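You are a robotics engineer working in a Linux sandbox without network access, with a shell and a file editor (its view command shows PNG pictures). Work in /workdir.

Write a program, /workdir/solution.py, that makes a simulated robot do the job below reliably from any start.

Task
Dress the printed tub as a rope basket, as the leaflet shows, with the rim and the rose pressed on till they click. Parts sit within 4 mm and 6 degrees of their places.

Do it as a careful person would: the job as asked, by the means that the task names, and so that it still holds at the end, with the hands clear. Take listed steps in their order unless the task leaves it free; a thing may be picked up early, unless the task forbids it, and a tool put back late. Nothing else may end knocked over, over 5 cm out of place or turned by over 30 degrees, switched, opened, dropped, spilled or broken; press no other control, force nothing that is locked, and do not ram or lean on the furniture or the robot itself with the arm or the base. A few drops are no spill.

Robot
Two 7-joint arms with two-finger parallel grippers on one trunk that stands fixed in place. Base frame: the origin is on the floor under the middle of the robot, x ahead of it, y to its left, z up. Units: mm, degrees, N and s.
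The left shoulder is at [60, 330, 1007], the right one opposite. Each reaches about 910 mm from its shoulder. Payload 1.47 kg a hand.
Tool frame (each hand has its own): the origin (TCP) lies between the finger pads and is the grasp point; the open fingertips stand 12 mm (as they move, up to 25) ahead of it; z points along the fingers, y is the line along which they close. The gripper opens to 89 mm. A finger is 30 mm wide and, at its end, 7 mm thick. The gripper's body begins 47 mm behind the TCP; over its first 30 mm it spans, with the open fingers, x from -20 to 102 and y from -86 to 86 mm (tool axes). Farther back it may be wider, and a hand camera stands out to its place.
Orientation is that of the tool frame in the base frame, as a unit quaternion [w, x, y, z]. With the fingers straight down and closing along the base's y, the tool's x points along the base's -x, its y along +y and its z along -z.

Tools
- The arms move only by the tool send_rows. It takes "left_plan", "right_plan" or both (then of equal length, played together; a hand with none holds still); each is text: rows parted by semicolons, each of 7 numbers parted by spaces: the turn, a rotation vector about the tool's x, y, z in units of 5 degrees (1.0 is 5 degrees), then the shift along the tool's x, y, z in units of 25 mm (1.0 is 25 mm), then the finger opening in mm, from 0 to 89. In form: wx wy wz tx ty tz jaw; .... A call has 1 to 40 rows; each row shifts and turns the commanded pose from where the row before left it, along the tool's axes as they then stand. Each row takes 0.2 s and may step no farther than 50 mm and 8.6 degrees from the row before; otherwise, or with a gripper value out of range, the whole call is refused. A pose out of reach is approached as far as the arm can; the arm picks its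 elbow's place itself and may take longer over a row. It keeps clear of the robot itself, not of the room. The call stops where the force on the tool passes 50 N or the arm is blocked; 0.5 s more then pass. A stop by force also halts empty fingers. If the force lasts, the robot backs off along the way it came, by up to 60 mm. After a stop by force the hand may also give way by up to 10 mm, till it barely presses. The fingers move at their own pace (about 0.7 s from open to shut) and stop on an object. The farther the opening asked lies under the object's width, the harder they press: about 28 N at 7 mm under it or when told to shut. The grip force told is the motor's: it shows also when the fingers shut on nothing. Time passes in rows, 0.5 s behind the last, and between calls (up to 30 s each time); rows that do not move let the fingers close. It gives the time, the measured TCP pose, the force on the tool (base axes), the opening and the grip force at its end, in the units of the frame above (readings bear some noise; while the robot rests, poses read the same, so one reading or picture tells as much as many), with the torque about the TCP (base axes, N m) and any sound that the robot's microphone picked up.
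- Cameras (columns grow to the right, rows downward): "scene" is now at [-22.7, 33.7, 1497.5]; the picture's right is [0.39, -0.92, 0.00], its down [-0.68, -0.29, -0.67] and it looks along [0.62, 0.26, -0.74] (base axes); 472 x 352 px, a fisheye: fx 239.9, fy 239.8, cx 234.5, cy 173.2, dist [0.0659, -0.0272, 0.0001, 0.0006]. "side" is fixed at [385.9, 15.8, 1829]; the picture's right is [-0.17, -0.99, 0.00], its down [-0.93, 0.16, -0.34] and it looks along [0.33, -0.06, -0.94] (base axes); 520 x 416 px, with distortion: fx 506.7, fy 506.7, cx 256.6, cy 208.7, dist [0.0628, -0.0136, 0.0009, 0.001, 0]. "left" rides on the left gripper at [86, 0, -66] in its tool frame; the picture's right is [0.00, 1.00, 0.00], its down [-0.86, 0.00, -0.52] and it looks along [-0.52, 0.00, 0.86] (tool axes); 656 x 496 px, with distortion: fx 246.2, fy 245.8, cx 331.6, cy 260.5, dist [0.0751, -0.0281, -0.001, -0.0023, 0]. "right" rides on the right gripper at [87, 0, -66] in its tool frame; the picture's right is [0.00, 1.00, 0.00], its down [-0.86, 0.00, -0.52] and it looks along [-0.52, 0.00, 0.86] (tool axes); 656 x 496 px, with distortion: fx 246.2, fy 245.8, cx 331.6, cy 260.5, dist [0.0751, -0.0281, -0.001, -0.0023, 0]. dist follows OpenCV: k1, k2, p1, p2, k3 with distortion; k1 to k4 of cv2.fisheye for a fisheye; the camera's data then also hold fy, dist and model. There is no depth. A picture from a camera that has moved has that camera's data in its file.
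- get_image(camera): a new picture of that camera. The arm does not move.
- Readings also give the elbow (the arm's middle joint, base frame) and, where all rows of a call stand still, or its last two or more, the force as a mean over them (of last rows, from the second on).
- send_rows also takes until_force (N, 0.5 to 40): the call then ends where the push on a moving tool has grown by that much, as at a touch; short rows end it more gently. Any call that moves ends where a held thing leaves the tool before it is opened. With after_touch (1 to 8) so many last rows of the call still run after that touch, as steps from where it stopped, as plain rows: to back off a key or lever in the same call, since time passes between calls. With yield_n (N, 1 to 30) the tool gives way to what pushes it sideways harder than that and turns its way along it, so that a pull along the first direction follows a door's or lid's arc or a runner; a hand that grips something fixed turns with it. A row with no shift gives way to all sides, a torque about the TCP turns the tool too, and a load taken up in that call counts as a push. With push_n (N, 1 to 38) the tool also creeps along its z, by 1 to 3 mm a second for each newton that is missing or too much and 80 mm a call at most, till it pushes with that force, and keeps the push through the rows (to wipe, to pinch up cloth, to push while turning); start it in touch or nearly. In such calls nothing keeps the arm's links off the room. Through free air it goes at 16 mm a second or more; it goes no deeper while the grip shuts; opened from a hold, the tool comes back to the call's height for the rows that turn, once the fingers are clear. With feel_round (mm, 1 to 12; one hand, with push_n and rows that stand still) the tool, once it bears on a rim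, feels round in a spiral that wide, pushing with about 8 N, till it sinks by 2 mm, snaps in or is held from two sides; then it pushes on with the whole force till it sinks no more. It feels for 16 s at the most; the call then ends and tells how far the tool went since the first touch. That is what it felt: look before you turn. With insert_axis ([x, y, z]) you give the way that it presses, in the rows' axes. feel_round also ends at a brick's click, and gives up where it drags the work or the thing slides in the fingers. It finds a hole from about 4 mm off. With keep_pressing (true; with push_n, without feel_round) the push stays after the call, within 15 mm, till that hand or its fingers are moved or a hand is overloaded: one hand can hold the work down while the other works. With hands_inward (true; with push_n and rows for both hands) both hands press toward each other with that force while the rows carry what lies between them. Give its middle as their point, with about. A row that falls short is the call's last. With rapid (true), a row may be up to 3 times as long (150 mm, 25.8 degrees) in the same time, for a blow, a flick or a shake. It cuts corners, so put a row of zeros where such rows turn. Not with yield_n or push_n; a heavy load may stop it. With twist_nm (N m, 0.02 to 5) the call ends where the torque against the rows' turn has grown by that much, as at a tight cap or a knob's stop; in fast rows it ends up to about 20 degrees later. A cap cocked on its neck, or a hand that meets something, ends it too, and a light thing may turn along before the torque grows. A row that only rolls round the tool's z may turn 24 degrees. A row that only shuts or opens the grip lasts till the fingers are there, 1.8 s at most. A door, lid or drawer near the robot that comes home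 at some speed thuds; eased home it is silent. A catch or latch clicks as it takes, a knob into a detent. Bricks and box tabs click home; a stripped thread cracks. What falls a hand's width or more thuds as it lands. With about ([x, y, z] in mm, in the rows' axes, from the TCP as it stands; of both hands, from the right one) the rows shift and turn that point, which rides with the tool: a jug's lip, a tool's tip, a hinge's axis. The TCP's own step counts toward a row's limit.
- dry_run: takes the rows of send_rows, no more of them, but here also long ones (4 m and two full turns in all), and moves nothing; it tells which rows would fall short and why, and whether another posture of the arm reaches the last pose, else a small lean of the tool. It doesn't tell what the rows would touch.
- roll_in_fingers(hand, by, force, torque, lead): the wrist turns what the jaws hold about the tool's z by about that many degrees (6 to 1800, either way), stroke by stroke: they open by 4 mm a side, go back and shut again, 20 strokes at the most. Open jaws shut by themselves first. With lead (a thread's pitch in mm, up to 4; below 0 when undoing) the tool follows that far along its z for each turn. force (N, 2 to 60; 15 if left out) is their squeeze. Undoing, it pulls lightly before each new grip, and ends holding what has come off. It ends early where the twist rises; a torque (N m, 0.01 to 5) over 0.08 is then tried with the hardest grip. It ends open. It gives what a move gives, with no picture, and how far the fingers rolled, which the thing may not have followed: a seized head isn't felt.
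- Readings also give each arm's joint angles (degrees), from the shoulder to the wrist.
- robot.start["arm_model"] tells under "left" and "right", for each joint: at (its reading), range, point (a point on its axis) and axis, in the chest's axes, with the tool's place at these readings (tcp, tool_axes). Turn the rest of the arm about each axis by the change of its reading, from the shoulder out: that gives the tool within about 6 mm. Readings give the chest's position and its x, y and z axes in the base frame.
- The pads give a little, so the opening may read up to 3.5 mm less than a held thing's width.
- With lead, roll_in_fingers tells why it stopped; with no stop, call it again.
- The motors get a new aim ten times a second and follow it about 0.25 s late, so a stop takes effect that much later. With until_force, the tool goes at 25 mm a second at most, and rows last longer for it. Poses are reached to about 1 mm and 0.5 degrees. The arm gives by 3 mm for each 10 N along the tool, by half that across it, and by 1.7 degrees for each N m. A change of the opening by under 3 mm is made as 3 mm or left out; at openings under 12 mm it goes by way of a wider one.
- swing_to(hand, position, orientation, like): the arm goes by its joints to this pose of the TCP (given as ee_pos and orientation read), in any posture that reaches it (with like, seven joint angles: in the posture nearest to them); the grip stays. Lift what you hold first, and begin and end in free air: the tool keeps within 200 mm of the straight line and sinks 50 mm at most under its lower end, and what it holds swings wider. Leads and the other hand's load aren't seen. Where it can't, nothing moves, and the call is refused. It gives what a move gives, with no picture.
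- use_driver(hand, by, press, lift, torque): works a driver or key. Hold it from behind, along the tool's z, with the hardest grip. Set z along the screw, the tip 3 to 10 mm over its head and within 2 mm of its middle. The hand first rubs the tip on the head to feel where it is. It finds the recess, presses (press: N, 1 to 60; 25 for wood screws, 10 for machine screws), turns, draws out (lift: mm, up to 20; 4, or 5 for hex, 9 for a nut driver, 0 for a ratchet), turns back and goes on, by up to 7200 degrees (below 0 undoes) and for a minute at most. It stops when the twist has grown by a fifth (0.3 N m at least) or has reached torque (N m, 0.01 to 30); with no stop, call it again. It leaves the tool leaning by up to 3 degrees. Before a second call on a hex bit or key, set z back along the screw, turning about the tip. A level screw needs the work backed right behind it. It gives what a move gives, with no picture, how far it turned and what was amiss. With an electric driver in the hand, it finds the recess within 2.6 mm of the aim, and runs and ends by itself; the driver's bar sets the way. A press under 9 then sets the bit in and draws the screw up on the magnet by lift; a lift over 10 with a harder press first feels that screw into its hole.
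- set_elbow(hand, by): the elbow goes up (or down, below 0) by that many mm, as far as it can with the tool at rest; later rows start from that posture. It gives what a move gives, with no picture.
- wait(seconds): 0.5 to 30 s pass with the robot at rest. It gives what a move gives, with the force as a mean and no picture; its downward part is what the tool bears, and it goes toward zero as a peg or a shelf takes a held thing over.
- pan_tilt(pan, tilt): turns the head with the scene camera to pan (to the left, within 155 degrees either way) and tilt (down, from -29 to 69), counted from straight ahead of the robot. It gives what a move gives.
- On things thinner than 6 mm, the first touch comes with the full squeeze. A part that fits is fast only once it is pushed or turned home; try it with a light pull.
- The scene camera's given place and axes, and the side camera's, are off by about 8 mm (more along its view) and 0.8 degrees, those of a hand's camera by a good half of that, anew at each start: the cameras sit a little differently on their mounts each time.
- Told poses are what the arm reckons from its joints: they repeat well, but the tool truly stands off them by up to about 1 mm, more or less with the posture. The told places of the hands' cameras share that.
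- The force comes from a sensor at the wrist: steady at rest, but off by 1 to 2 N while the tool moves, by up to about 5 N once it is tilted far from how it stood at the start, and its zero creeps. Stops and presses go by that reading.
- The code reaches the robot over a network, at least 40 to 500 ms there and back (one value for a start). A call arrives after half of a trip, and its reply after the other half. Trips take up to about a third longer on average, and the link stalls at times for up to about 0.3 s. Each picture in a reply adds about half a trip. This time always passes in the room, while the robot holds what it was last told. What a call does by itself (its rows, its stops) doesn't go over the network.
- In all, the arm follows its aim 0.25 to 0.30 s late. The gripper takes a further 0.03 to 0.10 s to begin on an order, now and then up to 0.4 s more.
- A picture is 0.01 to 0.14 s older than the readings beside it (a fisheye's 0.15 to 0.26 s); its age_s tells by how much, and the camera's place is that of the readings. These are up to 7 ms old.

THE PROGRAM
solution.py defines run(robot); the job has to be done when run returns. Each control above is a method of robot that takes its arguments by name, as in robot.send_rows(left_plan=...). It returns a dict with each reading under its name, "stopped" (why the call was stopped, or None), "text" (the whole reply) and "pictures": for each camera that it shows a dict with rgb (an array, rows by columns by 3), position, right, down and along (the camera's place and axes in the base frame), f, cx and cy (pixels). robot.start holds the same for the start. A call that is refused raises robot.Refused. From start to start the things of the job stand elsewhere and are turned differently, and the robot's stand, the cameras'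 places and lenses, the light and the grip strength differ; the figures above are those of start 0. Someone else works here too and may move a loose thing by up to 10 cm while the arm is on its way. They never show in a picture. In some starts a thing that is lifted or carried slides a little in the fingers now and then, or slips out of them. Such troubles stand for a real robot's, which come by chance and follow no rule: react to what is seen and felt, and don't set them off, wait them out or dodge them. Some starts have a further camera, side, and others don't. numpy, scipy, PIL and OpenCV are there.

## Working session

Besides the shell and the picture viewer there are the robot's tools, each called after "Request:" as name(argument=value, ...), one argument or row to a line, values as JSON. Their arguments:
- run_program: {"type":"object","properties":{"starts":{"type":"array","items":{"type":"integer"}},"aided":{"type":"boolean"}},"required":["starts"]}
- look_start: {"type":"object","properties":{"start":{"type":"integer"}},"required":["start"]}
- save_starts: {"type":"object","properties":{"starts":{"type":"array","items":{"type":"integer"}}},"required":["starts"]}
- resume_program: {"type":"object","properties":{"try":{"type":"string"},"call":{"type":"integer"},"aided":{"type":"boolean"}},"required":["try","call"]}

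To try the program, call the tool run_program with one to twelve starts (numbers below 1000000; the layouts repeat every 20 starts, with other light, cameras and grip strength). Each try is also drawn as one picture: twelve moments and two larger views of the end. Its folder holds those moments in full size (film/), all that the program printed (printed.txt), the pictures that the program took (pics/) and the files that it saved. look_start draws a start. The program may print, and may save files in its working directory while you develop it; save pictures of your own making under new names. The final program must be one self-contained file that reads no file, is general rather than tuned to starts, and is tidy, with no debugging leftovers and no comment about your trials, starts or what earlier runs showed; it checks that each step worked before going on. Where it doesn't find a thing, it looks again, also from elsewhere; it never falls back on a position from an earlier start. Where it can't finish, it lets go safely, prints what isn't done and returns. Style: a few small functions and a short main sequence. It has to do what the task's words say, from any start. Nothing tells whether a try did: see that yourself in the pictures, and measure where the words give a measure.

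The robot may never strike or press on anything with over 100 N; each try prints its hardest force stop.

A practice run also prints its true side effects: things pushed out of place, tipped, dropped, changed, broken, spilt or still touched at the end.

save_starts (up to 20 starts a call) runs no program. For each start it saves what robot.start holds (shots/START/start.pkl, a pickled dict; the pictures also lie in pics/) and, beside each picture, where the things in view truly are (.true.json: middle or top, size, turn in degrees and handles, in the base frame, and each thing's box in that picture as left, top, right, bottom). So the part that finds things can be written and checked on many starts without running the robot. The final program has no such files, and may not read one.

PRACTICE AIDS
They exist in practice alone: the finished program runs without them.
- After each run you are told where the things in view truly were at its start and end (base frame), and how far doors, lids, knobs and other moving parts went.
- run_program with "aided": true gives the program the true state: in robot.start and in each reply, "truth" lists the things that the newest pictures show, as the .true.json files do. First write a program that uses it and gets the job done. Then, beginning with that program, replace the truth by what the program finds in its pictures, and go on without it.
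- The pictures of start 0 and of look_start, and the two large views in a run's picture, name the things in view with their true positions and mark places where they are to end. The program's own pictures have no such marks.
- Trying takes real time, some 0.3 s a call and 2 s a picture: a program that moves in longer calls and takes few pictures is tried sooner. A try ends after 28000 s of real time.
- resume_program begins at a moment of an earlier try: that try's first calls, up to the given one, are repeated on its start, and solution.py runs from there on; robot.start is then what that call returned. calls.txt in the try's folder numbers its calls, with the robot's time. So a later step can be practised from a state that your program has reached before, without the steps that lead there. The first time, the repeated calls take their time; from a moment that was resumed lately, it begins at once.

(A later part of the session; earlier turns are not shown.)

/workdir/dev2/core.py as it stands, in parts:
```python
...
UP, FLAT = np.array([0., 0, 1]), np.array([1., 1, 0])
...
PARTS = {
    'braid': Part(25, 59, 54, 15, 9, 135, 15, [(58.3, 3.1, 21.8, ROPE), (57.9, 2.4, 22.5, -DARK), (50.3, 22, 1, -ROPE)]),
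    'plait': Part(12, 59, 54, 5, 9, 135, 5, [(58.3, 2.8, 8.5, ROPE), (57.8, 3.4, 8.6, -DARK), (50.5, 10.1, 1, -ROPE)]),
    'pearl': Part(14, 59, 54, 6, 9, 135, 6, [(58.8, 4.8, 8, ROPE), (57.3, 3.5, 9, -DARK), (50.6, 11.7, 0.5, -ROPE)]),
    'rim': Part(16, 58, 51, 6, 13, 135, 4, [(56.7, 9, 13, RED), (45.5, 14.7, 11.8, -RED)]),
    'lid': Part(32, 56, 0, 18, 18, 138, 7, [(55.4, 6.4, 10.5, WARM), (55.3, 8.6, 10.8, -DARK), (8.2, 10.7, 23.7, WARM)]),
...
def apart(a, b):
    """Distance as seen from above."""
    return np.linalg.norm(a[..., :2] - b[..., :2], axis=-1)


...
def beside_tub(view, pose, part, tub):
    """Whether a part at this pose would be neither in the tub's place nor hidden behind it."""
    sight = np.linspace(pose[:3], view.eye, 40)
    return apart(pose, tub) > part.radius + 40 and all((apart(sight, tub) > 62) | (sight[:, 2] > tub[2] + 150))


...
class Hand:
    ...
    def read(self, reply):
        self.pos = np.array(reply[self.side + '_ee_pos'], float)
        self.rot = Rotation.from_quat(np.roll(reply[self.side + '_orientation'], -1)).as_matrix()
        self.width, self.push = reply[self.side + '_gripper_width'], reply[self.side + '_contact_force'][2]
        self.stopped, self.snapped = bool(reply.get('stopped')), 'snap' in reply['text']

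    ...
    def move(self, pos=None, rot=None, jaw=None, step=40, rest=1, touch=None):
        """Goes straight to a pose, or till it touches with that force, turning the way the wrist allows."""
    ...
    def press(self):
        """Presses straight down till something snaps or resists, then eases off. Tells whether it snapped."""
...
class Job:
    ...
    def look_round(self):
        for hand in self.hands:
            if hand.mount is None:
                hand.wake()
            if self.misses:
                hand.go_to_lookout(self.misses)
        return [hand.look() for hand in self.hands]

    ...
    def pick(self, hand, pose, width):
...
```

```bash
cd /workdir/dev2; cat -n core.py | sed -n 1,380p
```

```text
     1	"""Dresses the printed tub as a rope basket, guided by the two hand cameras.
     2	
     3	Lengths are in mm and angles in degrees. A pose of a round thing is (x, y, z, tilt about x,
     4	tilt about y) of the middle of its underside.
     5	"""
     6	from collections import namedtuple
     7	from itertools import product
     8	
     9	import cv2
    10	import numpy as np
    11	from scipy.ndimage import binary_closing, maximum_filter
    12	from scipy.spatial.transform import Rotation
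    13	
    14	ORDER = ['braid', 'braid', 'plait', 'pearl', 'plait', 'braid', 'rim', 'lid', 'rose']
    15	HOOPS = ORDER[:6]
    16	PRESSED = {'rim': (89, 12, 138), 'rose': (14, 24.4, 186)}  # opening and length of the pressing fingers, top of the part
    17	UP, FLAT = np.array([0., 0, 1]), np.array([1., 1, 0])
    18	RANDOM = np.random.default_rng(0)
    19	
    20	# An outline is a list of circles: radius, height on the side toward the camera, height on the
    21	# far side (NONE where it is hidden), and how the colour inside differs from that outside.
    22	WARM, RED, DARK = np.array([[7, 0, -7], [2, -2, 0], [-1.5, -1.5, -1.5]])
    23	ROPE, ANY, NONE = WARM - DARK / 4, None, np.nan
    24	TUB_LIP = [(44.5, 134.7, 134.8, DARK), (45.4, NONE, 134.4, ANY)]
    25	OPEN_TUB = [*TUB_LIP, (58.5, 3, NONE, ROPE)]
    26	TUB_WITH_RIM = [(57.6, 126.6, 133.6, RED), (46.6, 138, 133, -RED)]
    27	TUB_UNDER_LID = [(56.5, 132, NONE, RED), (46.5, 139, NONE, -RED)]
    28	TUB_WITH_LID = [(8.3, 142.1, 154.3, WARM), (54.8, 136.6, NONE, -RED), (56.5, 131, NONE, RED)]
    29	TUB_WITH_ROSE = [(11.6, 166.7, 178.3, RED), *TUB_WITH_LID[1:]]
    30	HELD_ROSE = [(9.6, 8.6, NONE, RED), (11.5, -0.3, NONE, DARK)]
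    31	STAGES = [OPEN_TUB] * 7 + [TUB_WITH_RIM, TUB_WITH_LID, TUB_WITH_ROSE]  # before each step, and at the end
    32	TUB_FOOT, PRINT_TOP, LID_TOP, TUB_TOP = 8, 112, 142, 165
    33	
    34	# The fingers take a part `pinch` from its axis, their tips `grip` over its underside, where it is
    35	# `width` thick. It meets the tub `meets` over the board and then sinks freely by `sinks`.
    36	Part = namedtuple('Part', 'height radius pinch grip width meets sinks outline')
    37	PARTS = {
    38	    'braid': Part(25, 59, 54, 15, 9, 135, 15, [(58.3, 3.1, 21.8, ROPE), (57.9, 2.4, 22.5, -DARK), (50.3, 22, 1, -ROPE)]),
    39	    'plait': Part(12, 59, 54, 5, 9, 135, 5, [(58.3, 2.8, 8.5, ROPE), (57.8, 3.4, 8.6, -DARK), (50.5, 10.1, 1, -ROPE)]),
    40	    'pearl': Part(14, 59, 54, 6, 9, 135, 6, [(58.8, 4.8, 8, ROPE), (57.3, 3.5, 9, -DARK), (50.6, 11.7, 0.5, -ROPE)]),
    41	    'rim': Part(16, 58, 51, 6, 13, 135, 4, [(56.7, 9, 13, RED), (45.5, 14.7, 11.8, -RED)]),
    42	    'lid': Part(32, 56, 0, 18, 18, 138, 7, [(55.4, 6.4, 10.5, WARM), (55.3, 8.6, 10.8, -DARK), (8.2, 10.7, 23.7, WARM)]),
    43	    'rose': Part(27, 16, 0, 6, 31, 163, 6.3, [(11.6, 10.7, 22.3, RED)]),
    44	}
    45	Found = namedtuple('Found', 'score kind pose')
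    46	SIDEWAYS = [4, 4, 0, 0, 0]  # how far a fit may stray for a level thing at a known height
    47	
    48	# The hand, in its tool frame.
    49	FINGERTIP = np.array([0, 0, 24.4])
    50	MOUNT = np.array([86.3, 0, -65.7])
    51	MOUNT_AXES = np.array([[0, 1, 0], [-0.8561, 0, -0.5169], [-0.5169, 0, 0.8561]])
    52	BODY = np.hstack([box.reshape(3, -1) for box in (np.mgrid[-36:36:3j, -50:50:4j, -47:-180:5j],  # housing
    53	                                                 np.mgrid[-55:110:6j, -18:18:2j, -70:-120:2j],  # what is mounted on it
    54	                                                 np.mgrid[-20:20:2j, -74:74:2j, -47:-75:2j])]).T  # finger links
    55	LOOKOUTS = [(600, 300), (690, 270), (590, 180), (650, 370)]
    56	HOVER, CARRY = 22, 45
    57	
    58	
    59	class Mishap(Exception):
    60	    """A step did not work out and has to be tried again."""
    61	
    62	
    63	def turn(axis, degrees):
    64	    return Rotation.from_euler(axis, degrees, degrees=True).as_matrix()
    65	
    66	
    67	def attitude(heading, lean=0, roll=0):
    68	    """Fingers down, their tips leaning toward the heading, rolled about their own axis."""
    69	    return turn('z', heading) @ turn('y', 180 - lean) @ turn('z', roll)
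    70	
    71	
    72	def azimuth(vector):
    73	    return np.degrees(np.arctan2(vector[1], vector[0]))
    74	
    75	
    76	def wrap(degrees):
    77	    return (degrees + 180) % 360 - 180
    78	
    79	
    80	def apart(a, b):
    81	    """Distance as seen from above."""
    82	    return np.linalg.norm(a[..., :2] - b[..., :2], axis=-1)
    83	
    84	
    85	def clear_above(pos, tub):
    86	    """The place over this one where the fingers pass above the tub."""
    87	    return pos * FLAT + (tub[2] + 215) * UP
    88	
    89	
    90	def frames(poses):
    91	    return Rotation.from_rotvec(poses[..., 3:5] @ np.eye(2, 3), degrees=True).as_matrix()
    92	
    93	
    94	def spokes(count):
    95	    angles = np.linspace(0, 2 * np.pi, count, endpoint=False)
    96	    return np.stack([np.cos(angles), np.sin(angles), 0 * angles], 1)
    97	
    98	
    99	# ---------------------------------------------------------------- seeing
   100	
   101	class View:
   102	    """A picture in log colours, with the place and axes of its camera."""
   103	
   104	    def __init__(self, picture, eye, axes):
   105	        self.picture, self.eye, self.axes = picture, eye, axes
   106	        self.log = np.log(cv2.GaussianBlur(picture['rgb'].astype(np.float32), (0, 0), 0.7) + 8)
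   107	
   108	    def pixels(self, points):
   109	        lens, k = self.picture, [float(v) for v in self.picture['dist']]
   110	        x, y, z = np.moveaxis(((points - self.eye) @ self.axes.T).astype(np.float32), -1, 0)
   111	        x, y = x / np.maximum(z, 1), y / np.maximum(z, 1)
   112	        r2 = np.minimum(x * x + y * y, 3)
   113	        scale = 1 + r2 * (k[0] + r2 * k[1]) + 2 * (k[2] * y + k[3] * x)
   114	        return (np.float32(lens['f'] * (x * scale + k[3] * r2) + lens['cx']),
   115	                np.float32(lens['fy'] * (y * scale + k[2] * r2) + lens['cy']))
   116	
   117	    def colour(self, points):
   118	        return cv2.remap(self.log, *self.pixels(points), cv2.INTER_LINEAR, borderValue=[np.nan] * 3)
   119	
   120	    def contrast(self, inner, outer, hue):
   121	        """How clearly the inner points differ from the outer ones by this hue, from -1 to 1."""
   122	        change = self.colour(inner) - self.colour(outer)
   123	        amount = 3 * np.linalg.norm(change, axis=-1) if hue is ANY else change @ hue
   124	        return np.nan_to_num(amount / (1 + abs(amount)))
   125	
   126	
   127	def match(view, outline, poses, gap, count=72):
   128	    """The mean contrast across each circle of the outline (rows) at each pose (columns)."""
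   129	    axes, scores = frames(poses), []
   130	    out = spokes(count) @ axes.transpose(0, 2, 1)
   131	    facing = np.einsum('nki,ni->nk', out, view.eye - poses[:, :3])
   132	    for radius, near, far, hue in outline:
   133	        z = np.where(facing > radius, near, far)
   134	        used = np.isfinite(z)
   135	        points = poses[:, None, :3] + radius * out + np.nan_to_num(z)[..., None] * axes[:, None, :, 2]
   136	        scores.append((used * view.contrast(points - gap * out, points + gap * out, hue)).sum(1) / (used.sum(1) + 1))
   137	    return np.array(scores)
   138	
   139	
   140	def search(score, guess, spread, gaps=(3, 0.8), rounds=18):
   141	    """Cross-entropy search for the best score, sampling ever closer to the edges."""
   142	    mean, cov = np.array(guess, float), np.diag(np.square(spread, dtype=float))
   143	    for gap in np.geomspace(*gaps, rounds):
   144	        tries = RANDOM.multivariate_normal(mean, cov, 200)
   145	        best = tries[np.argsort(-score(tries, gap))[:25]]
   146	        cov = 0.3 * cov + 0.7 * (best - mean).T @ (best - mean) / len(best)
   147	        mean = best.mean(0)
   148	    return mean
   149	
   150	
   151	def fit(view, outline, guess, spread):
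   152	    """The best pose near the guess and its score, in which no circle may be missing.
   153	
   154	    The z of the guess is that of the lowest point, so that a tilt lifts the middle."""
   155	    guess, scale = np.r_[guess, 0, 0][:5], np.maximum(spread, 0.1)
   156	
   157	    def rested(poses):
   158	        return poses + outline[0][0] * np.sin(np.radians(np.hypot(poses[:, 3:4], poses[:, 4:]))) * np.eye(5)[2]
   159	
   160	    def score(poses, gap):
   161	        return match(view, outline, rested(poses), gap).mean(0) - 0.002 * np.log1p(((poses - guess) / scale) ** 2).sum(1)
   162	
   163	    pose = rested(search(score, guess, spread)[None])
   164	    circles = match(view, outline, pose, 1.5)
   165	    return pose[0], min(circles.mean(), 3 * circles.min())
   166	
   167	
   168	def best(fits):
   169	    return max(fits, key=lambda result: result[1])
   170	
   171	
   172	def scan(view, outline, heights, count):
   173	    """The likeliest level poses of an outline at these heights, anywhere before the robot."""
   174	    poses = np.moveaxis(np.meshgrid(heights, np.r_[400:850:5.5], np.r_[-600:600:5.5], indexing='ij'), 0, -1)
   175	    poses = poses @ np.eye(5)[[2, 0, 1]]
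   176	    scores = np.array([match(view, outline, layer.reshape(-1, 5), 3, 20).mean(0) for layer in poses])
   177	    scores = scores.reshape(poses.shape[:3])
   178	    scores[scores < maximum_filter(scores, 7)] = -1
   179	    return list(poses.reshape(-1, 5)[np.argsort(-scores, None)[:count]])
   180	
   181	
   182	def calibrate(pictures):
   183	    """The camera's true place and axes on the hand, from the outline of the open fingers."""
   184	    sides = [([15, 51.5, -1], [15, 51.5, 11], [0, 1, 0]), ([15, 52.5, -17], [15, 52.5, -6], [0, 1, 0]),
   185	             ([15, 46.5, 11.7], [15, 50.5, 11.7], [0, 0, 1]), ([-12, 44.3, 11.9], [12, 44.3, 11.9], [0, -1, 0]),
   186	             ([-13.9, 44.3, -18], [-13.9, 44.3, 9], [0, -1, 0])]
   187	    points = np.vstack([np.linspace(a, b, 8) * [1, s, 1] for a, b, _ in sides for s in (1, -1)])
   188	    out = np.vstack([np.tile(normal, (8, 1)) * [1, s, 1] for _, _, normal in sides for s in (1, -1)])
   189	    view = View(dict(pictures[0], rgb=np.max([p['rgb'] for p in pictures], 0)), MOUNT, MOUNT_AXES)
   190	
   191	    def score(errors, gap):
   192	        seen = points + np.cross(np.radians(errors[:, None, 3:]), points - MOUNT) - errors[:, None, :3]
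   193	        return view.contrast(seen - gap * out, seen + gap * out, DARK / 3).mean(1) - 0.006 * (errors[:, 3:] ** 2).sum(1)
   194	
   195	    grid = np.mgrid[-20:21:1.5, -16:17:1.5, -24:25:1.5].reshape(3, -1).T @ np.eye(3, 6)
   196	    errors = np.array([search(score, guess, [1.5, 1.5, 1.5, 0.3, 0.3, 0.3], (2, 0.6), 30)
   197	                       for guess in grid[np.argsort(-score(grid, 1.5))[:4]]])
   198	    error = errors[np.argmax(score(errors, 0.6))]
   199	    twist = Rotation.from_rotvec(error[3:], degrees=True).as_matrix()
   200	    return MOUNT + error[:3] @ twist, MOUNT_AXES @ twist
   201	
   202	
   203	def beaded(view, pose):
   204	    """Whether a hoop shows the rhythm of the 26 pearls."""
   205	    light = view.colour((pose[:3] + (58 * spokes(240) + 7 * UP) @ frames(pose).T)[None])[0].mean(-1)
   206	    rhythm = abs(np.fft.rfft(np.nan_to_num(light, nan=np.nan_to_num(light).mean())))
   207	    return rhythm[25:28].max() > 4 * np.median(rhythm[16:36])
   208	
   209	
   210	def beside_tub(view, pose, part, tub):
   211	    """Whether a part at this pose would be neither in the tub's place nor hidden behind it."""
   212	    sight = np.linspace(pose[:3], view.eye, 40)
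   213	    return apart(pose, tub) > part.radius + 40 and all((apart(sight, tub) > 62) | (sight[:, 2] > tub[2] + 150))
   214	
   215	
   216	def survey(views, kinds, tub, give=0, guesses=()):
   217	    """The loose parts of these kinds that the views show, the surest first."""
   218	    found, kept = [], []
   219	    for view, kind in product(views, dict.fromkeys(kinds)):
   220	        part, tilt = PARTS[kind], 4 * (kind != 'rose')
   221	        for guess in [*guesses, *scan(view, part.outline, [tub[2]], 7)]:
   222	            pose, score = fit(view, part.outline, guess, [5, 5, give, tilt, tilt])
   223	            sure = score > {'rim': 0.35, 'rose': 0.28}.get(kind, 0.22)
   224	            if sure and beside_tub(view, pose, part, tub) and (kind not in HOOPS or beaded(view, pose) == (kind == 'pearl')):
   225	                found.append(Found(score + {'rim': 1, 'braid': 0.04}.get(kind, 0), kind, pose))
   226	    for new in sorted(found, key=lambda f: -f.score):
   227	        if all(apart(new.pose, f.pose) > 25 for f in kept) and sum(f.kind == new.kind for f in kept) < kinds.count(new.kind):
   228	            kept.append(new)
   229	    return kept
   230	
   231	
   232	def covered_height(view, tub):
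   233	    """How far up the tub its green and yellow print is hidden by hoops."""
   234	    tub, heights = fit(view, TUB_LIP, tub, [3, 3, 0, 0, 0])[0][:3], np.arange(TUB_FOOT, PRINT_TOP)
   235	    front = spokes(72)[np.r_[-7:8]] @ turn('z', azimuth(view.eye - tub)).T
   236	    printed = view.colour(tub + 50 * front + heights[:, None, None] * UP) @ [-1, 2, -1] > 0.35
   237	    return min(heights[printed.mean(1) > 0.5], default=PRINT_TOP)
   238	
   239	
   240	def hanging_hoop(views, part, tub):
   241	    """The likeliest tilt of a hoop that hangs on the tub's lip, and the direction of its raised side."""
   242	    ways, tilts, heights = np.mgrid[0:30, 8:70:4, 110:121:5].reshape(3, -1, 1)
   243	    raised = spokes(30)[ways[:, 0]]
   244	    poses = np.c_[tub + heights * UP - 50 * (1 - np.cos(np.radians(tilts))) * raised, tilts * np.cross(raised, UP)[:, :2]]
   245	    index = np.argmax(sum(match(view, part.outline, poses, 2).mean(0) for view in views))
   246	    return tilts[index, 0], raised[index]
   247	
   248	
   249	def find_rose(views, tub, near, within):
   250	    """The loose rose, on the board or on the lid: the nearest red and green spot of its size.
   251	
   252	    Gives the place under its middle and the heading of its green base, or None if that is hidden."""
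   253	    spots = []
   254	    for view, level in product(views, (0, LID_TOP)):
   255	        points = np.moveaxis(np.mgrid[400:830, -450:450, 15:16], 0, -1)[:, :, 0] + (tub[2] + level) * UP
   256	        colour = view.colour(points)
   257	        red, green, blue = np.moveaxis(colour - np.nanmedian(colour, (0, 1)), -1, 0)
   258	        bloom, base = red - green > 0.42, green - np.maximum(red, blue) > 0.13
   259	        allowed = apart(points, tub) < 53 if level else apart(points, tub) > 60
   260	        count, labels, stats, _ = cv2.connectedComponentsWithStats(np.uint8(binary_closing(bloom | base, np.ones((7, 7))) & allowed))
   261	        for spot in (labels == n for n in range(1, count) if stats[n, 4] > 240 and max(stats[n, 2:4]) < 65):
   262	            middle, stem = points[spot].mean(0), points[spot & base]
   263	            if bloom[spot].any() and apart(middle, near) < within and (level or beside_tub(view, middle, PARTS['rose'], tub)):
   264	                spots.append((middle - 15 * UP, azimuth(stem.mean(0) - middle) if len(stem) > 100 else None))
   265	    if not spots:
   266	        raise Mishap('the rose is not to be seen')
   267	    return min(spots, key=lambda spot: apart(spot[0], near))
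   268	
   269	
   270	# ---------------------------------------------------------------- moving
   271	
   272	class Hand:
   273	    def __init__(self, robot, side):
   274	        self.robot, self.side, self.sign, self.jaw = robot, side, 1 if side == 'left' else -1, 89
   275	        self.shoulder = np.array([60., 330 * self.sign, 1007])
   276	        self.mount = self.gripped = None
   277	        self.read(robot.start)
   278	
   279	    def read(self, reply):
   280	        self.pos = np.array(reply[self.side + '_ee_pos'], float)
   281	        self.rot = Rotation.from_quat(np.roll(reply[self.side + '_orientation'], -1)).as_matrix()
   282	        self.width, self.push = reply[self.side + '_gripper_width'], reply[self.side + '_contact_force'][2]
   283	        self.stopped, self.snapped = bool(reply.get('stopped')), 'snap' in reply['text']
   284	
   285	    def bearing(self, pos):
   286	        return azimuth(pos - self.shoulder)
   287	
   288	    def roll(self, pos, rot):
   289	        """Roughly the angle of the last wrist joint."""
   290	        return wrap(azimuth(rot[:, 1]) + 90 - self.bearing(pos))
   291	
   292	    def reaches(self, pos, rot):
   293	        x, y, z = pos - 247 * rot[:, 2] - self.shoulder
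   294	        return np.hypot(np.hypot(x, z) - 76, y) < 638 and abs(self.roll(pos, rot)) < 166
   295	
   296	    def move(self, pos=None, rot=None, jaw=None, step=40, rest=1, touch=None):
   297	        """Goes straight to a pose, or till it touches with that force, turning the way the wrist allows."""
   298	        pos, rot = self.pos if pos is None else pos, self.rot if rot is None else rot
   299	        self.jaw = self.jaw if jaw is None else jaw
   300	        spin = self.bearing(pos) + self.roll(pos, rot) - self.bearing(self.pos) - self.roll(self.pos, self.rot)
   301	        tilt = Rotation.from_matrix(self.rot.T @ turn('z', -spin) @ rot)
   302	        count = min(40 - rest, 1 + int(max(np.linalg.norm(pos - self.pos) / step, (abs(spin) + np.degrees(tilt.magnitude())) / 8)))
   303	        path = [turn('z', spin * t) @ self.rot @ Rotation.from_rotvec(t * tilt.as_rotvec()).as_matrix()
   304	                for t in np.linspace(0, 1, count + 1)]
   305	        rows = [[*Rotation.from_matrix(a.T @ b).as_rotvec(degrees=True) / 5, *(pos - self.pos) @ a / count / 25]
   306	                for a, b in zip(path, path[1:])] + [[0] * 6] * rest
   307	        plan = '; '.join(' '.join('%.4f' % value for value in [*row, self.jaw]) for row in rows)
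   308	        self.read(self.robot.send_rows(**{self.side + '_plan': plan}, **({'until_force': touch} if touch else {})))
   309	        if self.jaw == 0 and self.width < 3:
   310	            raise Mishap('the fingers are empty')
   311	        if not touch and np.linalg.norm(pos - self.pos) > 8:
   312	            raise Mishap('the %s hand fell short' % self.side)
   313	
   314	    def go_to_lookout(self, number=0, swing=False):
   315	        x, y = LOOKOUTS[number % len(LOOKOUTS)]
   316	        pos, rot = np.array([x, y * self.sign, 1010.]), turn('x', -15 * self.sign) @ attitude(0, 20, 180)
   317	        if swing:
   318	            quaternion = np.roll(Rotation.from_matrix(rot).as_quat(), 1)
   319	            self.read(self.robot.swing_to(hand=self.side, position=pos.tolist(), orientation=quaternion.tolist(),
   320	                                          like=[0, 0, 0, 110, 0, 50, 0]))
   321	        self.move(pos, rot, 89, rest=2)
   322	
   323	    def picture(self):
   324	        return self.robot.get_image(camera=self.side)['pictures'][self.side]
   325	
   326	    def look(self):
   327	        eye, axes = self.mount
   328	        return View(self.picture(), self.pos + self.rot @ eye, axes @ self.rot.T)
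   329	
   330	    def wake(self):
   331	        """Goes to the lookout and calibrates the camera on the way."""
   332	        pictures = [self.robot.start['pictures'][self.side]]
   333	        for number in (1, 0):
   334	            self.go_to_lookout(number, swing=number == 1)
   335	            pictures.append(self.picture())
   336	        self.mount = calibrate(pictures)
   337	
   338	    def withdraw(self, board):
   339	        """Lets go, rises clear of everything and returns to the lookout."""
   340	        if self.jaw == 0:
   341	            self.move(jaw=self.width + 15, rest=2)
   342	        try:
   343	            self.move(self.pos + max(15, board + 215 - self.pos[2]) * UP, step=25, rest=0)
   344	            self.go_to_lookout()
   345	        except Mishap:
   346	            self.go_to_lookout(swing=True)
   347	
   348	    def press(self):
   349	        """Presses straight down till something snaps or resists, then eases off. Tells whether it snapped."""
   350	        start, sent = self.pos, np.zeros(3)
   351	        for _ in range(8):
   352	            aim = start * FLAT + (self.pos[2] - 4) * UP
   353	            sent += aim - self.pos
   354	            self.move(aim, step=2)
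   355	            if self.snapped or self.push > 36 or start[2] - self.pos[2] > 7:
   356	                break
   357	        snapped = self.snapped
   358	        self.move(self.pos - sent, step=6, touch=40)
   359	        return snapped
   360	
   361	
   362	def grasp(hand, part, heading, lean=0):
   363	    """How the hand holds a level part: the TCP from the middle of its underside, and the tool's axes."""
   364	    rot = attitude(heading, lean, 90 * hand.sign) if part.pinch else attitude(heading, 16 + lean)
   365	    return turn('z', heading) @ [-part.pinch, 0, part.grip] - rot @ FINGERTIP, rot
   366	
   367	
   368	def room(pos, rot, opening, tub, others):
   369	    """The least clearance of the gripper from the tub and of the fingertips from other parts."""
   370	    tips = pos + (FINGERTIP + [[x, y * (opening / 2 + 7), 0] for x in (-15, 0, 15) for y in (-1, 1)]) @ rot.T
   371	    body = np.vstack([pos + BODY @ rot.T, tips])
   372	    gaps = [*apart(body[body[:, 2] < tub[2] + TUB_TOP], tub) - 62]
   373	    return min(gaps + [apart(tips, other.pose).min() - PARTS[other.kind].radius for other in others])
   374	
   375	
   376	def home_heading(hand, part, tub, side):
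   377	    """The heading at which the hand reaches over the tub most easily, to this side of the wrist's end stop."""
   378	    return hand.bearing(tub) + (0 if part.pinch else 27 * side)
   379	
   380	
```

```bash
cd /workdir/dev2; cat -n core.py | sed -n 380,740p
```

```text
   380	
   381	def plan_route(hand, part, pose, heading, tub):
   382	    """The tool's poses from the grasp, low over the board and up beside the tub, to over its top.
   383	
   384	    The part starts its crossing to the tub tipped up, to clear the lip even if it droops in the fingers."""
   385	    def holding(place, *angles):
   386	        offset, rot = grasp(hand, part, *angles)
   387	        return place + offset, rot
   388	
   389	    offset, rot = grasp(hand, part, heading)
   390	    home = home_heading(hand, part, tub, -np.sign(hand.roll(pose[:3] + offset, rot)))
   391	    home += np.clip(wrap(heading - home), -10, 10)
   392	    axes, lifted, top = frames(pose), pose[:3] + CARRY * UP, tub + (part.meets + HOVER) * UP
   393	    out = (pose[:3] - tub) * FLAT * min(1, 160 / apart(pose, tub))
   394	    lean = next((lean for lean in range(4) if hand.reaches(*holding(top, home, lean))), 4)
   395	    return [(pose[:3] + axes @ offset, axes @ rot), (lifted + axes @ offset, axes @ rot),
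   396	            holding(tub * FLAT + out + lifted[2] * UP, heading), holding(top + out + 15 * UP, heading, 10),
   397	            holding(top, home, lean)]
   398	
   399	
   400	def way_in(route, tub):
   401	    """The pose high over the start of a route, tipped as for the crossing, which spares reach."""
   402	    return clear_above(route[0][0], tub), route[3][1]
   403	
   404	
   405	def choose_grasp(hands, kind, parts, tub):
   406	    """The part, hand and heading that leave room to spare and turn the part least."""
   407	    part, options = PARTS[kind], []
   408	    for target, hand, change in product([f for f in parts if f.kind == kind], hands, range(-180, 180, 10)):
   409	        heading, others = home_heading(hand, part, tub, hand.sign) + change, [f for f in parts if f is not target]
   410	        route = plan_route(hand, part, target.pose, heading, tub)
   411	        clearance = min(room(*route[0], part.width + 18, tub, others), room(*route[2], part.width, tub, []))
   412	        if all(hand.reaches(*pose) for pose in [way_in(route, tub), *route]) and clearance > -10:
   413	            crossing = max(0, hand.sign * (tub[1] - target.pose[1]))
   414	            options.append((abs(change) + 20 * max(0, 6 - clearance) + crossing - 100 * target.score, target, hand, heading))
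   415	    if not options:
   416	        raise Mishap('no %s is in sight and reach' % kind)
   417	    return min(options, key=lambda option: option[0])[1:]
   418	
   419	
   420	def choose_rose_grasp(hands, place, heading, tub):
   421	    """Hand, pose and opening for a stray rose, and the lean to set it down with: upright if that can be, else as it is."""
   422	    options, level = [], place[2] - tub[2]
   423	    for hand, change, lean in product(hands, range(-180, 180, 12), (15, 30, 0, -15, -30, -45, -60)):
   424	        rot, square = attitude((heading or 0) + change, lean), heading is not None and abs(change) <= 12 and lean >= 0
   425	        pos = place + 9 * (rot[:, 2] + square * rot[:, 0]) * FLAT + (4 + 15 * abs(rot[2, 0])) * UP - rot @ FINGERTIP
   426	        clearance = room(pos, rot, 50, tub - level * UP, [Found(1, 'rose', tub)])  # on the lid, only the peg is in the way
   427	        if hand.reaches(pos, rot) and hand.reaches(clear_above(pos, tub), rot) and clearance > 0:
   428	            cost = (abs(change) if square else 200 + abs(lean)) + 5 * max(0, 8 - clearance) + apart(pos, hand.shoulder) / 20
   429	            options.append((cost, hand, (pos, rot), 50, 65 * square - lean))
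   430	    if not options:
   431	        raise Mishap('the rose is out of reach')
   432	    return min(options, key=lambda option: option[0])[1:]
   433	
   434	
   435	# ---------------------------------------------------------------- the job
   436	
   437	class Job:
   438	    def __init__(self, hands):
   439	        self.hands, self.step, self.misses = hands, 0, 0
   440	        self.tub = self.home = self.source = None
   441	        self.places, self.levels, self.felt_home = [], [], set()
   442	
   443	    @property
   444	    def kind(self):
   445	        return ORDER[self.step]
   446	
   447	    @property
   448	    def stack(self):
   449	        """The height of the hoops on the tub once this step is done."""
   450	        return TUB_FOOT + sum(PARTS[kind].height for kind in HOOPS[:self.step + 1])
   451	
   452	    def nearest_hand(self, pos):
   453	        return min(self.hands, key=lambda hand: apart(hand.shoulder, pos))
   454	
   455	    def look_round(self):
   456	        for hand in self.hands:
   457	            if hand.mount is None:
   458	                hand.wake()
   459	            if self.misses:
   460	                hand.go_to_lookout(self.misses)
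   461	        return [hand.look() for hand in self.hands]
   462	
   463	    def find_board(self, views):
   464	        """The height of the board, from the red rim that lies on it."""
   465	        outline = PARTS['rim'].outline
   466	        pose, score = best(fit(view, outline, guess, [6, 6, 12, 0, 0])
   467	                           for view in views for guess in scan(view, outline, np.r_[640:860:25], 2))
   468	        if score < 0.5:
   469	            raise Mishap('the rim is not to be seen')
   470	        self.tub = pose[2] * UP
   471	
   472	    def sees_tub(self, views, outline, least):
   473	        """Whether the tub shows this outline at its last place or, to both cameras, elsewhere. Notes where."""
   474	        pose, score = best(fit(view, outline, self.tub, SIDEWAYS) for view in views)
   475	        if score < 0.4:
   476	            guesses = [guess for view in views for guess in scan(view, outline, [self.tub[2]], 4)]
   477	            places = [[fit(view, outline, guess, SIDEWAYS) for view in views] for guess in guesses]
   478	            fits, agreement = best((fits, min(score for _, score in fits)) for fits in places)
   479	            if agreement > 0.25:
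   480	                pose, score = best(fits)
   481	        if score > least:
   482	            self.tub, self.home = pose[:3], pose[:3] if self.home is None else self.home
   483	        return score > least
   484	
   485	    def find_tub(self, views):
   486	        if not self.sees_tub(views, STAGES[self.step], 0.3):
   487	            raise Mishap('the tub is not to be seen')
   488	
   489	    def sight_tub(self, view, outline):
   490	        """Corrects the tub's place from a close look, in which a held part may hide half of it."""
   491	        pose, score = fit(view, outline, self.tub, SIDEWAYS)
   492	        if score < 0.27:
   493	            raise Mishap('the tub is not where it was')
   494	        self.tub = pose[:3]
   495	
   496	    def in_place(self, views):
   497	        """Whether the part of this step sits on the tub."""
   498	        if self.kind not in HOOPS:
   499	            return (self.kind != 'lid' or 'lid' in self.felt_home) and self.sees_tub(views, STAGES[self.step + 1], 0.4)
   500	        self.find_tub(views)
   501	        covered = min(covered_height(view, self.tub) for view in views)
   502	        return self.source is not None and covered > min(PRINT_TOP, self.stack) - 7
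   503	
   504	    def approach(self, hand, target, heading):
   505	        """Hovers over the part, looking again till it lies where it is expected. Gives the route."""
   506	        part = PARTS[target.kind]
   507	        route = plan_route(hand, part, target.pose, heading, self.tub)
   508	        hand.move(*way_in(route, self.tub), part.width + 18, rest=0)
   509	        hand.move(route[1][0] - part.grip * UP, route[1][1], rest=2)
   510	        guess = np.r_[target.pose[:2], self.tub[2], target.pose[3:]]
   511	        seen = survey([hand.look()], ORDER[self.step:], self.tub, 2.5 * (target.kind != 'rose'), [guess])
   512	        pose = next((f.pose for f in seen if f.kind == target.kind and apart(f.pose, target.pose) < 15), None)
   513	        if pose is None:
   514	            raise Mishap('the %s is not where it was' % target.kind)
   515	        if np.hypot(*pose[3:]) < 3 and abs(pose[2] - self.tub[2]) < 7:
   516	            self.tub[2] = np.median(self.levels or pose[2])
   517	            pose[2:] = self.tub[2], 0, 0
   518	            self.places.append(pose[:3])
   519	        return plan_route(hand, part, pose, heading, self.tub)
   520	
   521	    def pick(self, hand, pose, width):
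   522	        pos, rot = pose
   523	        hand.move(pos - 25 * rot[:, 2], rot, step=15)
   524	        hand.move(pos, rot, step=5, rest=2, touch=5)
   525	        if np.linalg.norm(hand.pos - pos) > 3:
   526	            raise Mishap('the fingers met something')
   527	        hand.move(jaw=0, rest=3)
   528	        hand.gripped = hand.width
   529	        if abs(hand.width - width) > 4.5:
   530	            raise Mishap('the grasp is not right')
   531	
   532	    def aim(self, hand, held):
   533	        """Where the hand has to be for the held part to meet the tub, from a look at both."""
   534	        view, under = hand.look(), hand.pos + hand.rot @ held
   535	        self.sight_tub(view, {'lid': TUB_UNDER_LID, 'rose': TUB_WITH_LID}.get(self.kind, TUB_LIP))
   536	        if self.kind == 'rose':
   537	            under, score = fit(view, HELD_ROSE, under, [1.5, 1.5, 0, 0, 0])
   538	            if score < 0.5 or abs(hand.width - hand.gripped) > 0.6:
   539	                raise Mishap('the rose has turned in the fingers')
   540	        return hand.pos + self.tub + PARTS[self.kind].meets * UP - under[:3]
   541	
   542	    def seat(self, hand, hover):
   543	        """Centres the held part over the tub and lowers it, feeling whether it goes in."""
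   544	        part, (pos, rot) = PARTS[self.kind], hover
   545	        held = rot.T @ (self.tub + (part.meets + HOVER) * UP - pos)
   546	        hand.move(pos, rot, rest=2)
   547	        for probe in ([0, 0, 0], [0, 0, 0], [2, 0, 0], [-2, 0, 0], [0, 2, 0], [0, -2, 0]):
   548	            meets = self.aim(hand, held)
   549	            if self.kind == 'rose':
   550	                hand.move(meets + 4 * UP, rot, step=8, rest=2)
   551	                meets = self.aim(hand, held)
   552	            hand.move(meets + probe + (4 if self.kind == 'rose' else 8) * UP, rot, step=15)
   553	            hand.move(meets + probe - (part.sinks + 9) * UP, rot, step=1.5, touch=4)
   554	            sunk = meets[2] - hand.pos[2]
   555	            if hand.stopped and sunk > part.sinks / 2:
   556	                if self.kind in HOOPS:  # the inner finger stands on the tub's lip
   557	                    self.levels.append(self.tub[2] + part.sinks - sunk - 0.5)
   558	                    self.tub[2] = np.median(self.levels)
   559	                if self.kind == 'lid':
   560	                    self.felt_home.add('lid')
   561	                if self.kind != 'rose':
   562	                    return hand.move(hand.pos + (2.5 + max(0, sunk - part.sinks)) * UP)
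   563	                if hand.press():
   564	                    return self.felt_home.add('rose')
   565	            hand.move(hand.pos * FLAT + pos[2] * UP, step=5, rest=2)
   566	        raise Mishap('the %s does not go on' % self.kind)
   567	
   568	    def put_on(self, parts):
   569	        """Fetches the part of this step and sets it on the tub."""
   570	        target, hand, heading = choose_grasp(self.hands, self.kind, parts, self.tub)
   571	        passed = []
   572	        try:
   573	            route = self.approach(hand, target, heading)
   574	            self.pick(hand, route[0], PARTS[self.kind].width)
   575	            self.source = target.pose[:3]
   576	            for pose, following in zip(route, route[1:]):
   577	                passed.append(pose)
   578	                hand.move(*following, step=25, rest=0)
   579	                if self.kind in HOOPS and hand.width > hand.gripped + 0.25:
   580	                    raise Mishap('the hoop has sagged in the fingers')
   581	            self.seat(hand, route[-1])
   582	        except Mishap:
   583	            if passed and hand.width > 3:
   584	                put_back(hand, passed)
   585	            raise
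   586	        finally:
   587	            hand.withdraw(self.tub[2])
   588	
   589	    def set_aside(self, hand, pose, opening, lean):
   590	        """Takes up a stray part and sets it down, with this lean of the hand, on a place that another has left."""
   591	        free, (pos, rot) = min(self.places, key=lambda p: apart(p, hand.shoulder)), pose
   592	        tipped = attitude(hand.bearing(free) - 30 * hand.sign, lean, 180)
   593	        try:
   594	            hand.move(clear_above(pos, self.tub), rot, opening)
   595	            self.pick(hand, pose, PARTS[self.kind].width)
   596	            hand.move(clear_above(pos, self.tub), rot, step=25, rest=0)
   597	            hand.move(clear_above(free, self.tub), tipped, step=25, rest=0)
   598	            hand.move(free + 60 * UP, tipped, step=25)
   599	            hand.move(free + 22 * UP, tipped, step=1.5, touch=3)
   600	        finally:
   601	            hand.withdraw(self.tub[2])
   602	
   603	    def take_off_lid(self):
   604	        """Takes a lid that has fallen on the tub by its peg, with the jaws wide along the way it came."""
   605	        hand, heading = self.nearest_hand(self.source), azimuth(self.source - self.tub)
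   606	        rot = attitude(heading - 90 * hand.sign, 20, 180)
   607	        self.set_aside(hand, (self.tub + turn('z', heading) @ [12, 0, 156] - rot @ FINGERTIP, rot), 89, 20)
   608	
   609	    def bring_back(self):
   610	        """Takes the tub by its wall and slides it to where it first stood, in reach of both hands."""
   611	        hand = self.nearest_hand(self.tub)
   612	        rot = attitude(hand.bearing(self.tub), 25, 180)
   613	        offset = 48 * hand.sign * rot[:, 1] + 129 * UP - rot @ FINGERTIP
   614	        try:
   615	            hand.move(clear_above(self.tub + offset, self.tub), rot, 40)
   616	            self.pick(hand, (self.tub + offset, rot), 13 if self.kind == 'lid' else 5)
   617	            hand.move(hand.pos + (self.home - self.tub) * FLAT, step=6)
   618	        finally:
   619	            hand.withdraw(self.tub[2])
   620	
   621	    def fetch_rose(self, views):
   622	        """Looks at the rose from straight above, where only a fallen one shows its base, and deals with it."""
   623	        place, _ = find_rose(views, self.tub, self.tub, 450)
   624	        hand = self.nearest_hand(place)
   625	        rot = attitude(hand.bearing(place), 20, 180)
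   626	        hand.move(clear_above(place - rot @ MOUNT, self.tub), rot, rest=2)
   627	        view = hand.look()
   628	        hand.go_to_lookout()
   629	        place, heading = find_rose([view], self.tub, place, 30)
   630	        if heading is None and apart(place, self.tub) > 110:
   631	            self.put_on([Found(1, 'rose', np.r_[place, 0, 0])])
   632	        else:
   633	            self.set_aside(*choose_rose_grasp(self.hands, place, heading, self.tub))
   634	
   635	    def poke(self, hand, outline, jaw, point, high, low):
   636	        """Lowers a point of the tool along the tub's axis, between two heights, till something touches."""
   637	        rot = attitude(-15 * hand.sign, 15, 180)
   638	        hand.move(self.tub + [-12, 0, high + 70], rot, jaw, rest=2)
   639	        self.sight_tub(hand.look(), outline)
   640	        pos = self.tub - rot @ point
   641	        hand.move(pos + high * UP, rot, step=15)
   642	        hand.move(pos + low * UP, rot, step=2, touch=4)
   643	
   644	    def press_home(self):
   645	        """Presses the rim or the rose, which lies in its place, till it snaps."""
   646	        hand, (jaw, length, top) = self.hands[0 if self.tub[1] > -20 else 1], PRESSED[self.kind]
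   647	        try:
   648	            self.poke(hand, STAGES[self.step + 1], jaw, [-15, 0, length], top + 9, top - 5)
   649	            if not hand.press():
   650	                raise Mishap('the %s does not snap' % self.kind)
   651	            self.felt_home.add(self.kind)
   652	        finally:
   653	            hand.withdraw(self.tub[2])
   654	
   655	    def unhook(self, raised):
   656	        """Pinches the raised side of a hoop that is hooked on the tub's lip, which levels it, and lets it go."""
   657	        hand = self.nearest_hand(self.tub + 50 * raised)
   658	        heading = hand.bearing(self.tub)
   659	        rot = attitude(heading, 15, 90 + (heading - azimuth(raised)) % 180)
   660	        pos = self.tub + 20 * raised + 141 * UP - rot @ FINGERTIP
   661	        try:
   662	            hand.move(pos + 55 * UP, rot, 89)
   663	            hand.move(pos, rot, step=2, touch=4)
   664	            hand.move(hand.pos + 34 * raised, jaw=24, step=5)
   665	            hand.move(jaw=0, rest=3)
   666	        finally:
   667	            hand.withdraw(self.tub[2])
   668	
   669	    def sweep(self):
   670	        """Strokes down either side of the tub with a finger, to free a hoop that sticks there."""
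   671	        for hand in self.hands:
   672	            try:
   673	                self.poke(hand, TUB_LIP, 40, FINGERTIP + [-15, 33.5 * hand.sign, 0], 150, max(75, self.stack + 2))
   674	            finally:
   675	                hand.withdraw(self.tub[2])
   676	
   677	    def free_hoop(self, views):
   678	        """Helps down a hoop that is neither on the board nor in its place."""
   679	        tilt, raised = hanging_hoop(views, PARTS[self.kind], self.tub)
   680	        if tilt > 30:
   681	            self.unhook(raised)
   682	        else:
   683	            self.sweep()
   684	        raise Mishap('a %s hoop was neither loose nor in its place' % self.kind)
   685	
   686	    def work(self):
   687	        """Looks at how things stand and does the next thing that is due."""
   688	        views = self.look_round()
   689	        if self.tub is None:
   690	            self.find_board(views)
   691	        while self.in_place(views):
   692	            if self.kind in PRESSED and self.kind not in self.felt_home:
   693	                return self.press_home()
   694	            self.step, self.source, self.misses = self.step + 1, None, 0
   695	            if self.step == len(ORDER):
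   696	                return
   697	        if self.kind == 'lid' and self.source is not None and not survey(views, ['lid'], self.tub):
   698	            return self.take_off_lid()
   699	        self.find_tub(views)
   700	        if self.kind == 'rose':
   701	            return self.fetch_rose(views)
   702	        parts = survey(views, ORDER[self.step:], self.tub)
   703	        missing = ORDER[self.step:].count(self.kind) - sum(part.kind == self.kind for part in parts)
   704	        if self.kind in HOOPS and self.source is not None and missing and self.misses < 5:
   705	            return self.free_hoop(views)
   706	        if self.misses % 2 and apart(self.tub, self.home) > 20:
   707	            return self.bring_back()
   708	        self.put_on(parts)
   709	
   710	
   711	def put_back(hand, route):
   712	    """Carries a held part back along its route and lowers it till it touches."""
   713	    for pos, rot in route[:0:-1]:
   714	        hand.move(pos, rot, step=25)
   715	    hand.move(route[0][0] - 2 * UP, route[0][1], step=3, touch=4)
   716	
   717	
   718	def run(robot):
   719	    job, tries = Job([Hand(robot, 'left'), Hand(robot, 'right')]), []
   720	    while job.step < len(ORDER) and tries.count(job.step) < 12:
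   721	        tries.append(job.step)
   722	        try:
   723	            job.work()
   724	            job.misses = 0
   725	        except (Mishap, robot.Refused) as mishap:
   726	            print('Trying again:', mishap)
   727	            job.misses += 1
   728	    print('Not done: ' + ', '.join(ORDER[job.step:]) if job.step < len(ORDER) else 'The basket is dressed.')
```

```bash
cd /workdir/dev2; cp core.py core_v10.py; python - <<'EOF'
s=open('core.py').read()
def rep(a,b):
    global s
    assert s.count(a)==1,(s.count(a),a)
    s=s.replace(a,b)
rep("""PRESSED = {'rim': (89, 12, 138), 'rose': (14, 24.4, 186)}  # opening and length of the pressing fingers, top of the part
""","""PRESSED = {'rim': (89, 12, 138), 'rose': (14, 24.4, 186)}  # the fingers' opening and length, the part's top
""")
rep("""        count, labels, stats, _ = cv2.connectedComponentsWithStats(np.uint8(binary_closing(bloom | base, np.ones((7, 7))) & allowed))
""","""        coloured = binary_closing(bloom | base, np.ones((7, 7))) & allowed
        count, labels, stats, _ = cv2.connectedComponentsWithStats(np.uint8(coloured))
""")
rep("""            if bloom[spot].any() and apart(middle, near) < within and (level or beside_tub(view, middle, PARTS['rose'], tub)):
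""","""            visible = level or beside_tub(view, middle, PARTS['rose'], tub)
            if visible and bloom[spot].any() and apart(middle, near) < within:
""")
rep("""        count = min(40 - rest, 1 + int(max(np.linalg.norm(pos - self.pos) / step, (abs(spin) + np.degrees(tilt.magnitude())) / 8)))
""","""        steps = max(np.linalg.norm(pos - self.pos) / step, (abs(spin) + np.degrees(tilt.magnitude())) / 8)
        count = min(40 - rest, 1 + int(steps))
""")
rep('''class Hand:
    def __init__''','''class Hand:
    """One arm with its gripper and camera, and its latest readings."""

    def __init__''')
rep('''class Job:
    def __init__(self, hands):
        self.hands, self.step, self.misses = hands, 0, 0
        self.tub = self.home = self.source = None
        self.places, self.levels, self.felt_home = [], [], set()
''','''class Job:
    """What is known of the work so far, and the moves that carry it on."""

    def __init__(self, hands):
        self.hands, self.step = hands, 0
        self.misses = 0  # failed tries in a row
        self.tub = self.home = None  # where the tub stands, and where it stood at first
        self.source = None  # where the part of this step was picked up
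        self.places = []  # spots on the board that parts have left
        self.levels = []  # heights of the board, as felt at the tub's lip
        self.felt_home = set()  # parts that were felt or heard to go home
''')
rep('''"""Hovers over the part, looking again till it lies where it is expected. Gives the route."""''',
    '''"""Hovers over the part and checks with a close look that it still lies there. Gives the route."""''')
rep('''                if self.kind != 'rose':
                    return hand.move(hand.pos + (2.5 + max(0, sunk - part.sinks)) * UP)
                if hand.press():
                    return self.felt_home.add('rose')
''','''                if self.kind != 'rose':
                    hand.move(hand.pos + (2.5 + max(0, sunk - part.sinks)) * UP)
                    return
                if hand.press():
                    self.felt_home.add('rose')
                    return
''')
rep('''    def pick(self, hand, pose, width):
        pos, rot = pose
''','''    def pick(self, hand, pose, width):
        """Feels its way to a pose, shuts the fingers and checks how thick the thing between them is."""
        pos, rot = pose
''')
rep('''    def look_round(self):
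        for hand''','''    def look_round(self):
        """A view from each hand's lookout, from another one after each miss."""
        for hand''')
open('core.py','w').write(s)
EOF
awk 'length>122{print FILENAME": "FNR": "length}' core.py; python -m pyflakes core.py 2>/dev/null; python -c "import core"; cp core.py ../solution.py; wc -l ../solution.py; grep -n "open(\|truth\|pickle\|import" ../solution.py
```

```text
core.py: 224: 125
core.py: 227: 125
core.py: 419: 125
core.py: 426: 123
core.py: 431: 123
core.py: 433: 124
743 ../solution.py
6:from collections import namedtuple
7:from itertools import product
9:import cv2
10:import numpy as np
11:from scipy.ndimage import binary_closing, maximum_filter
12:from scipy.spatial.transform import Rotation
```

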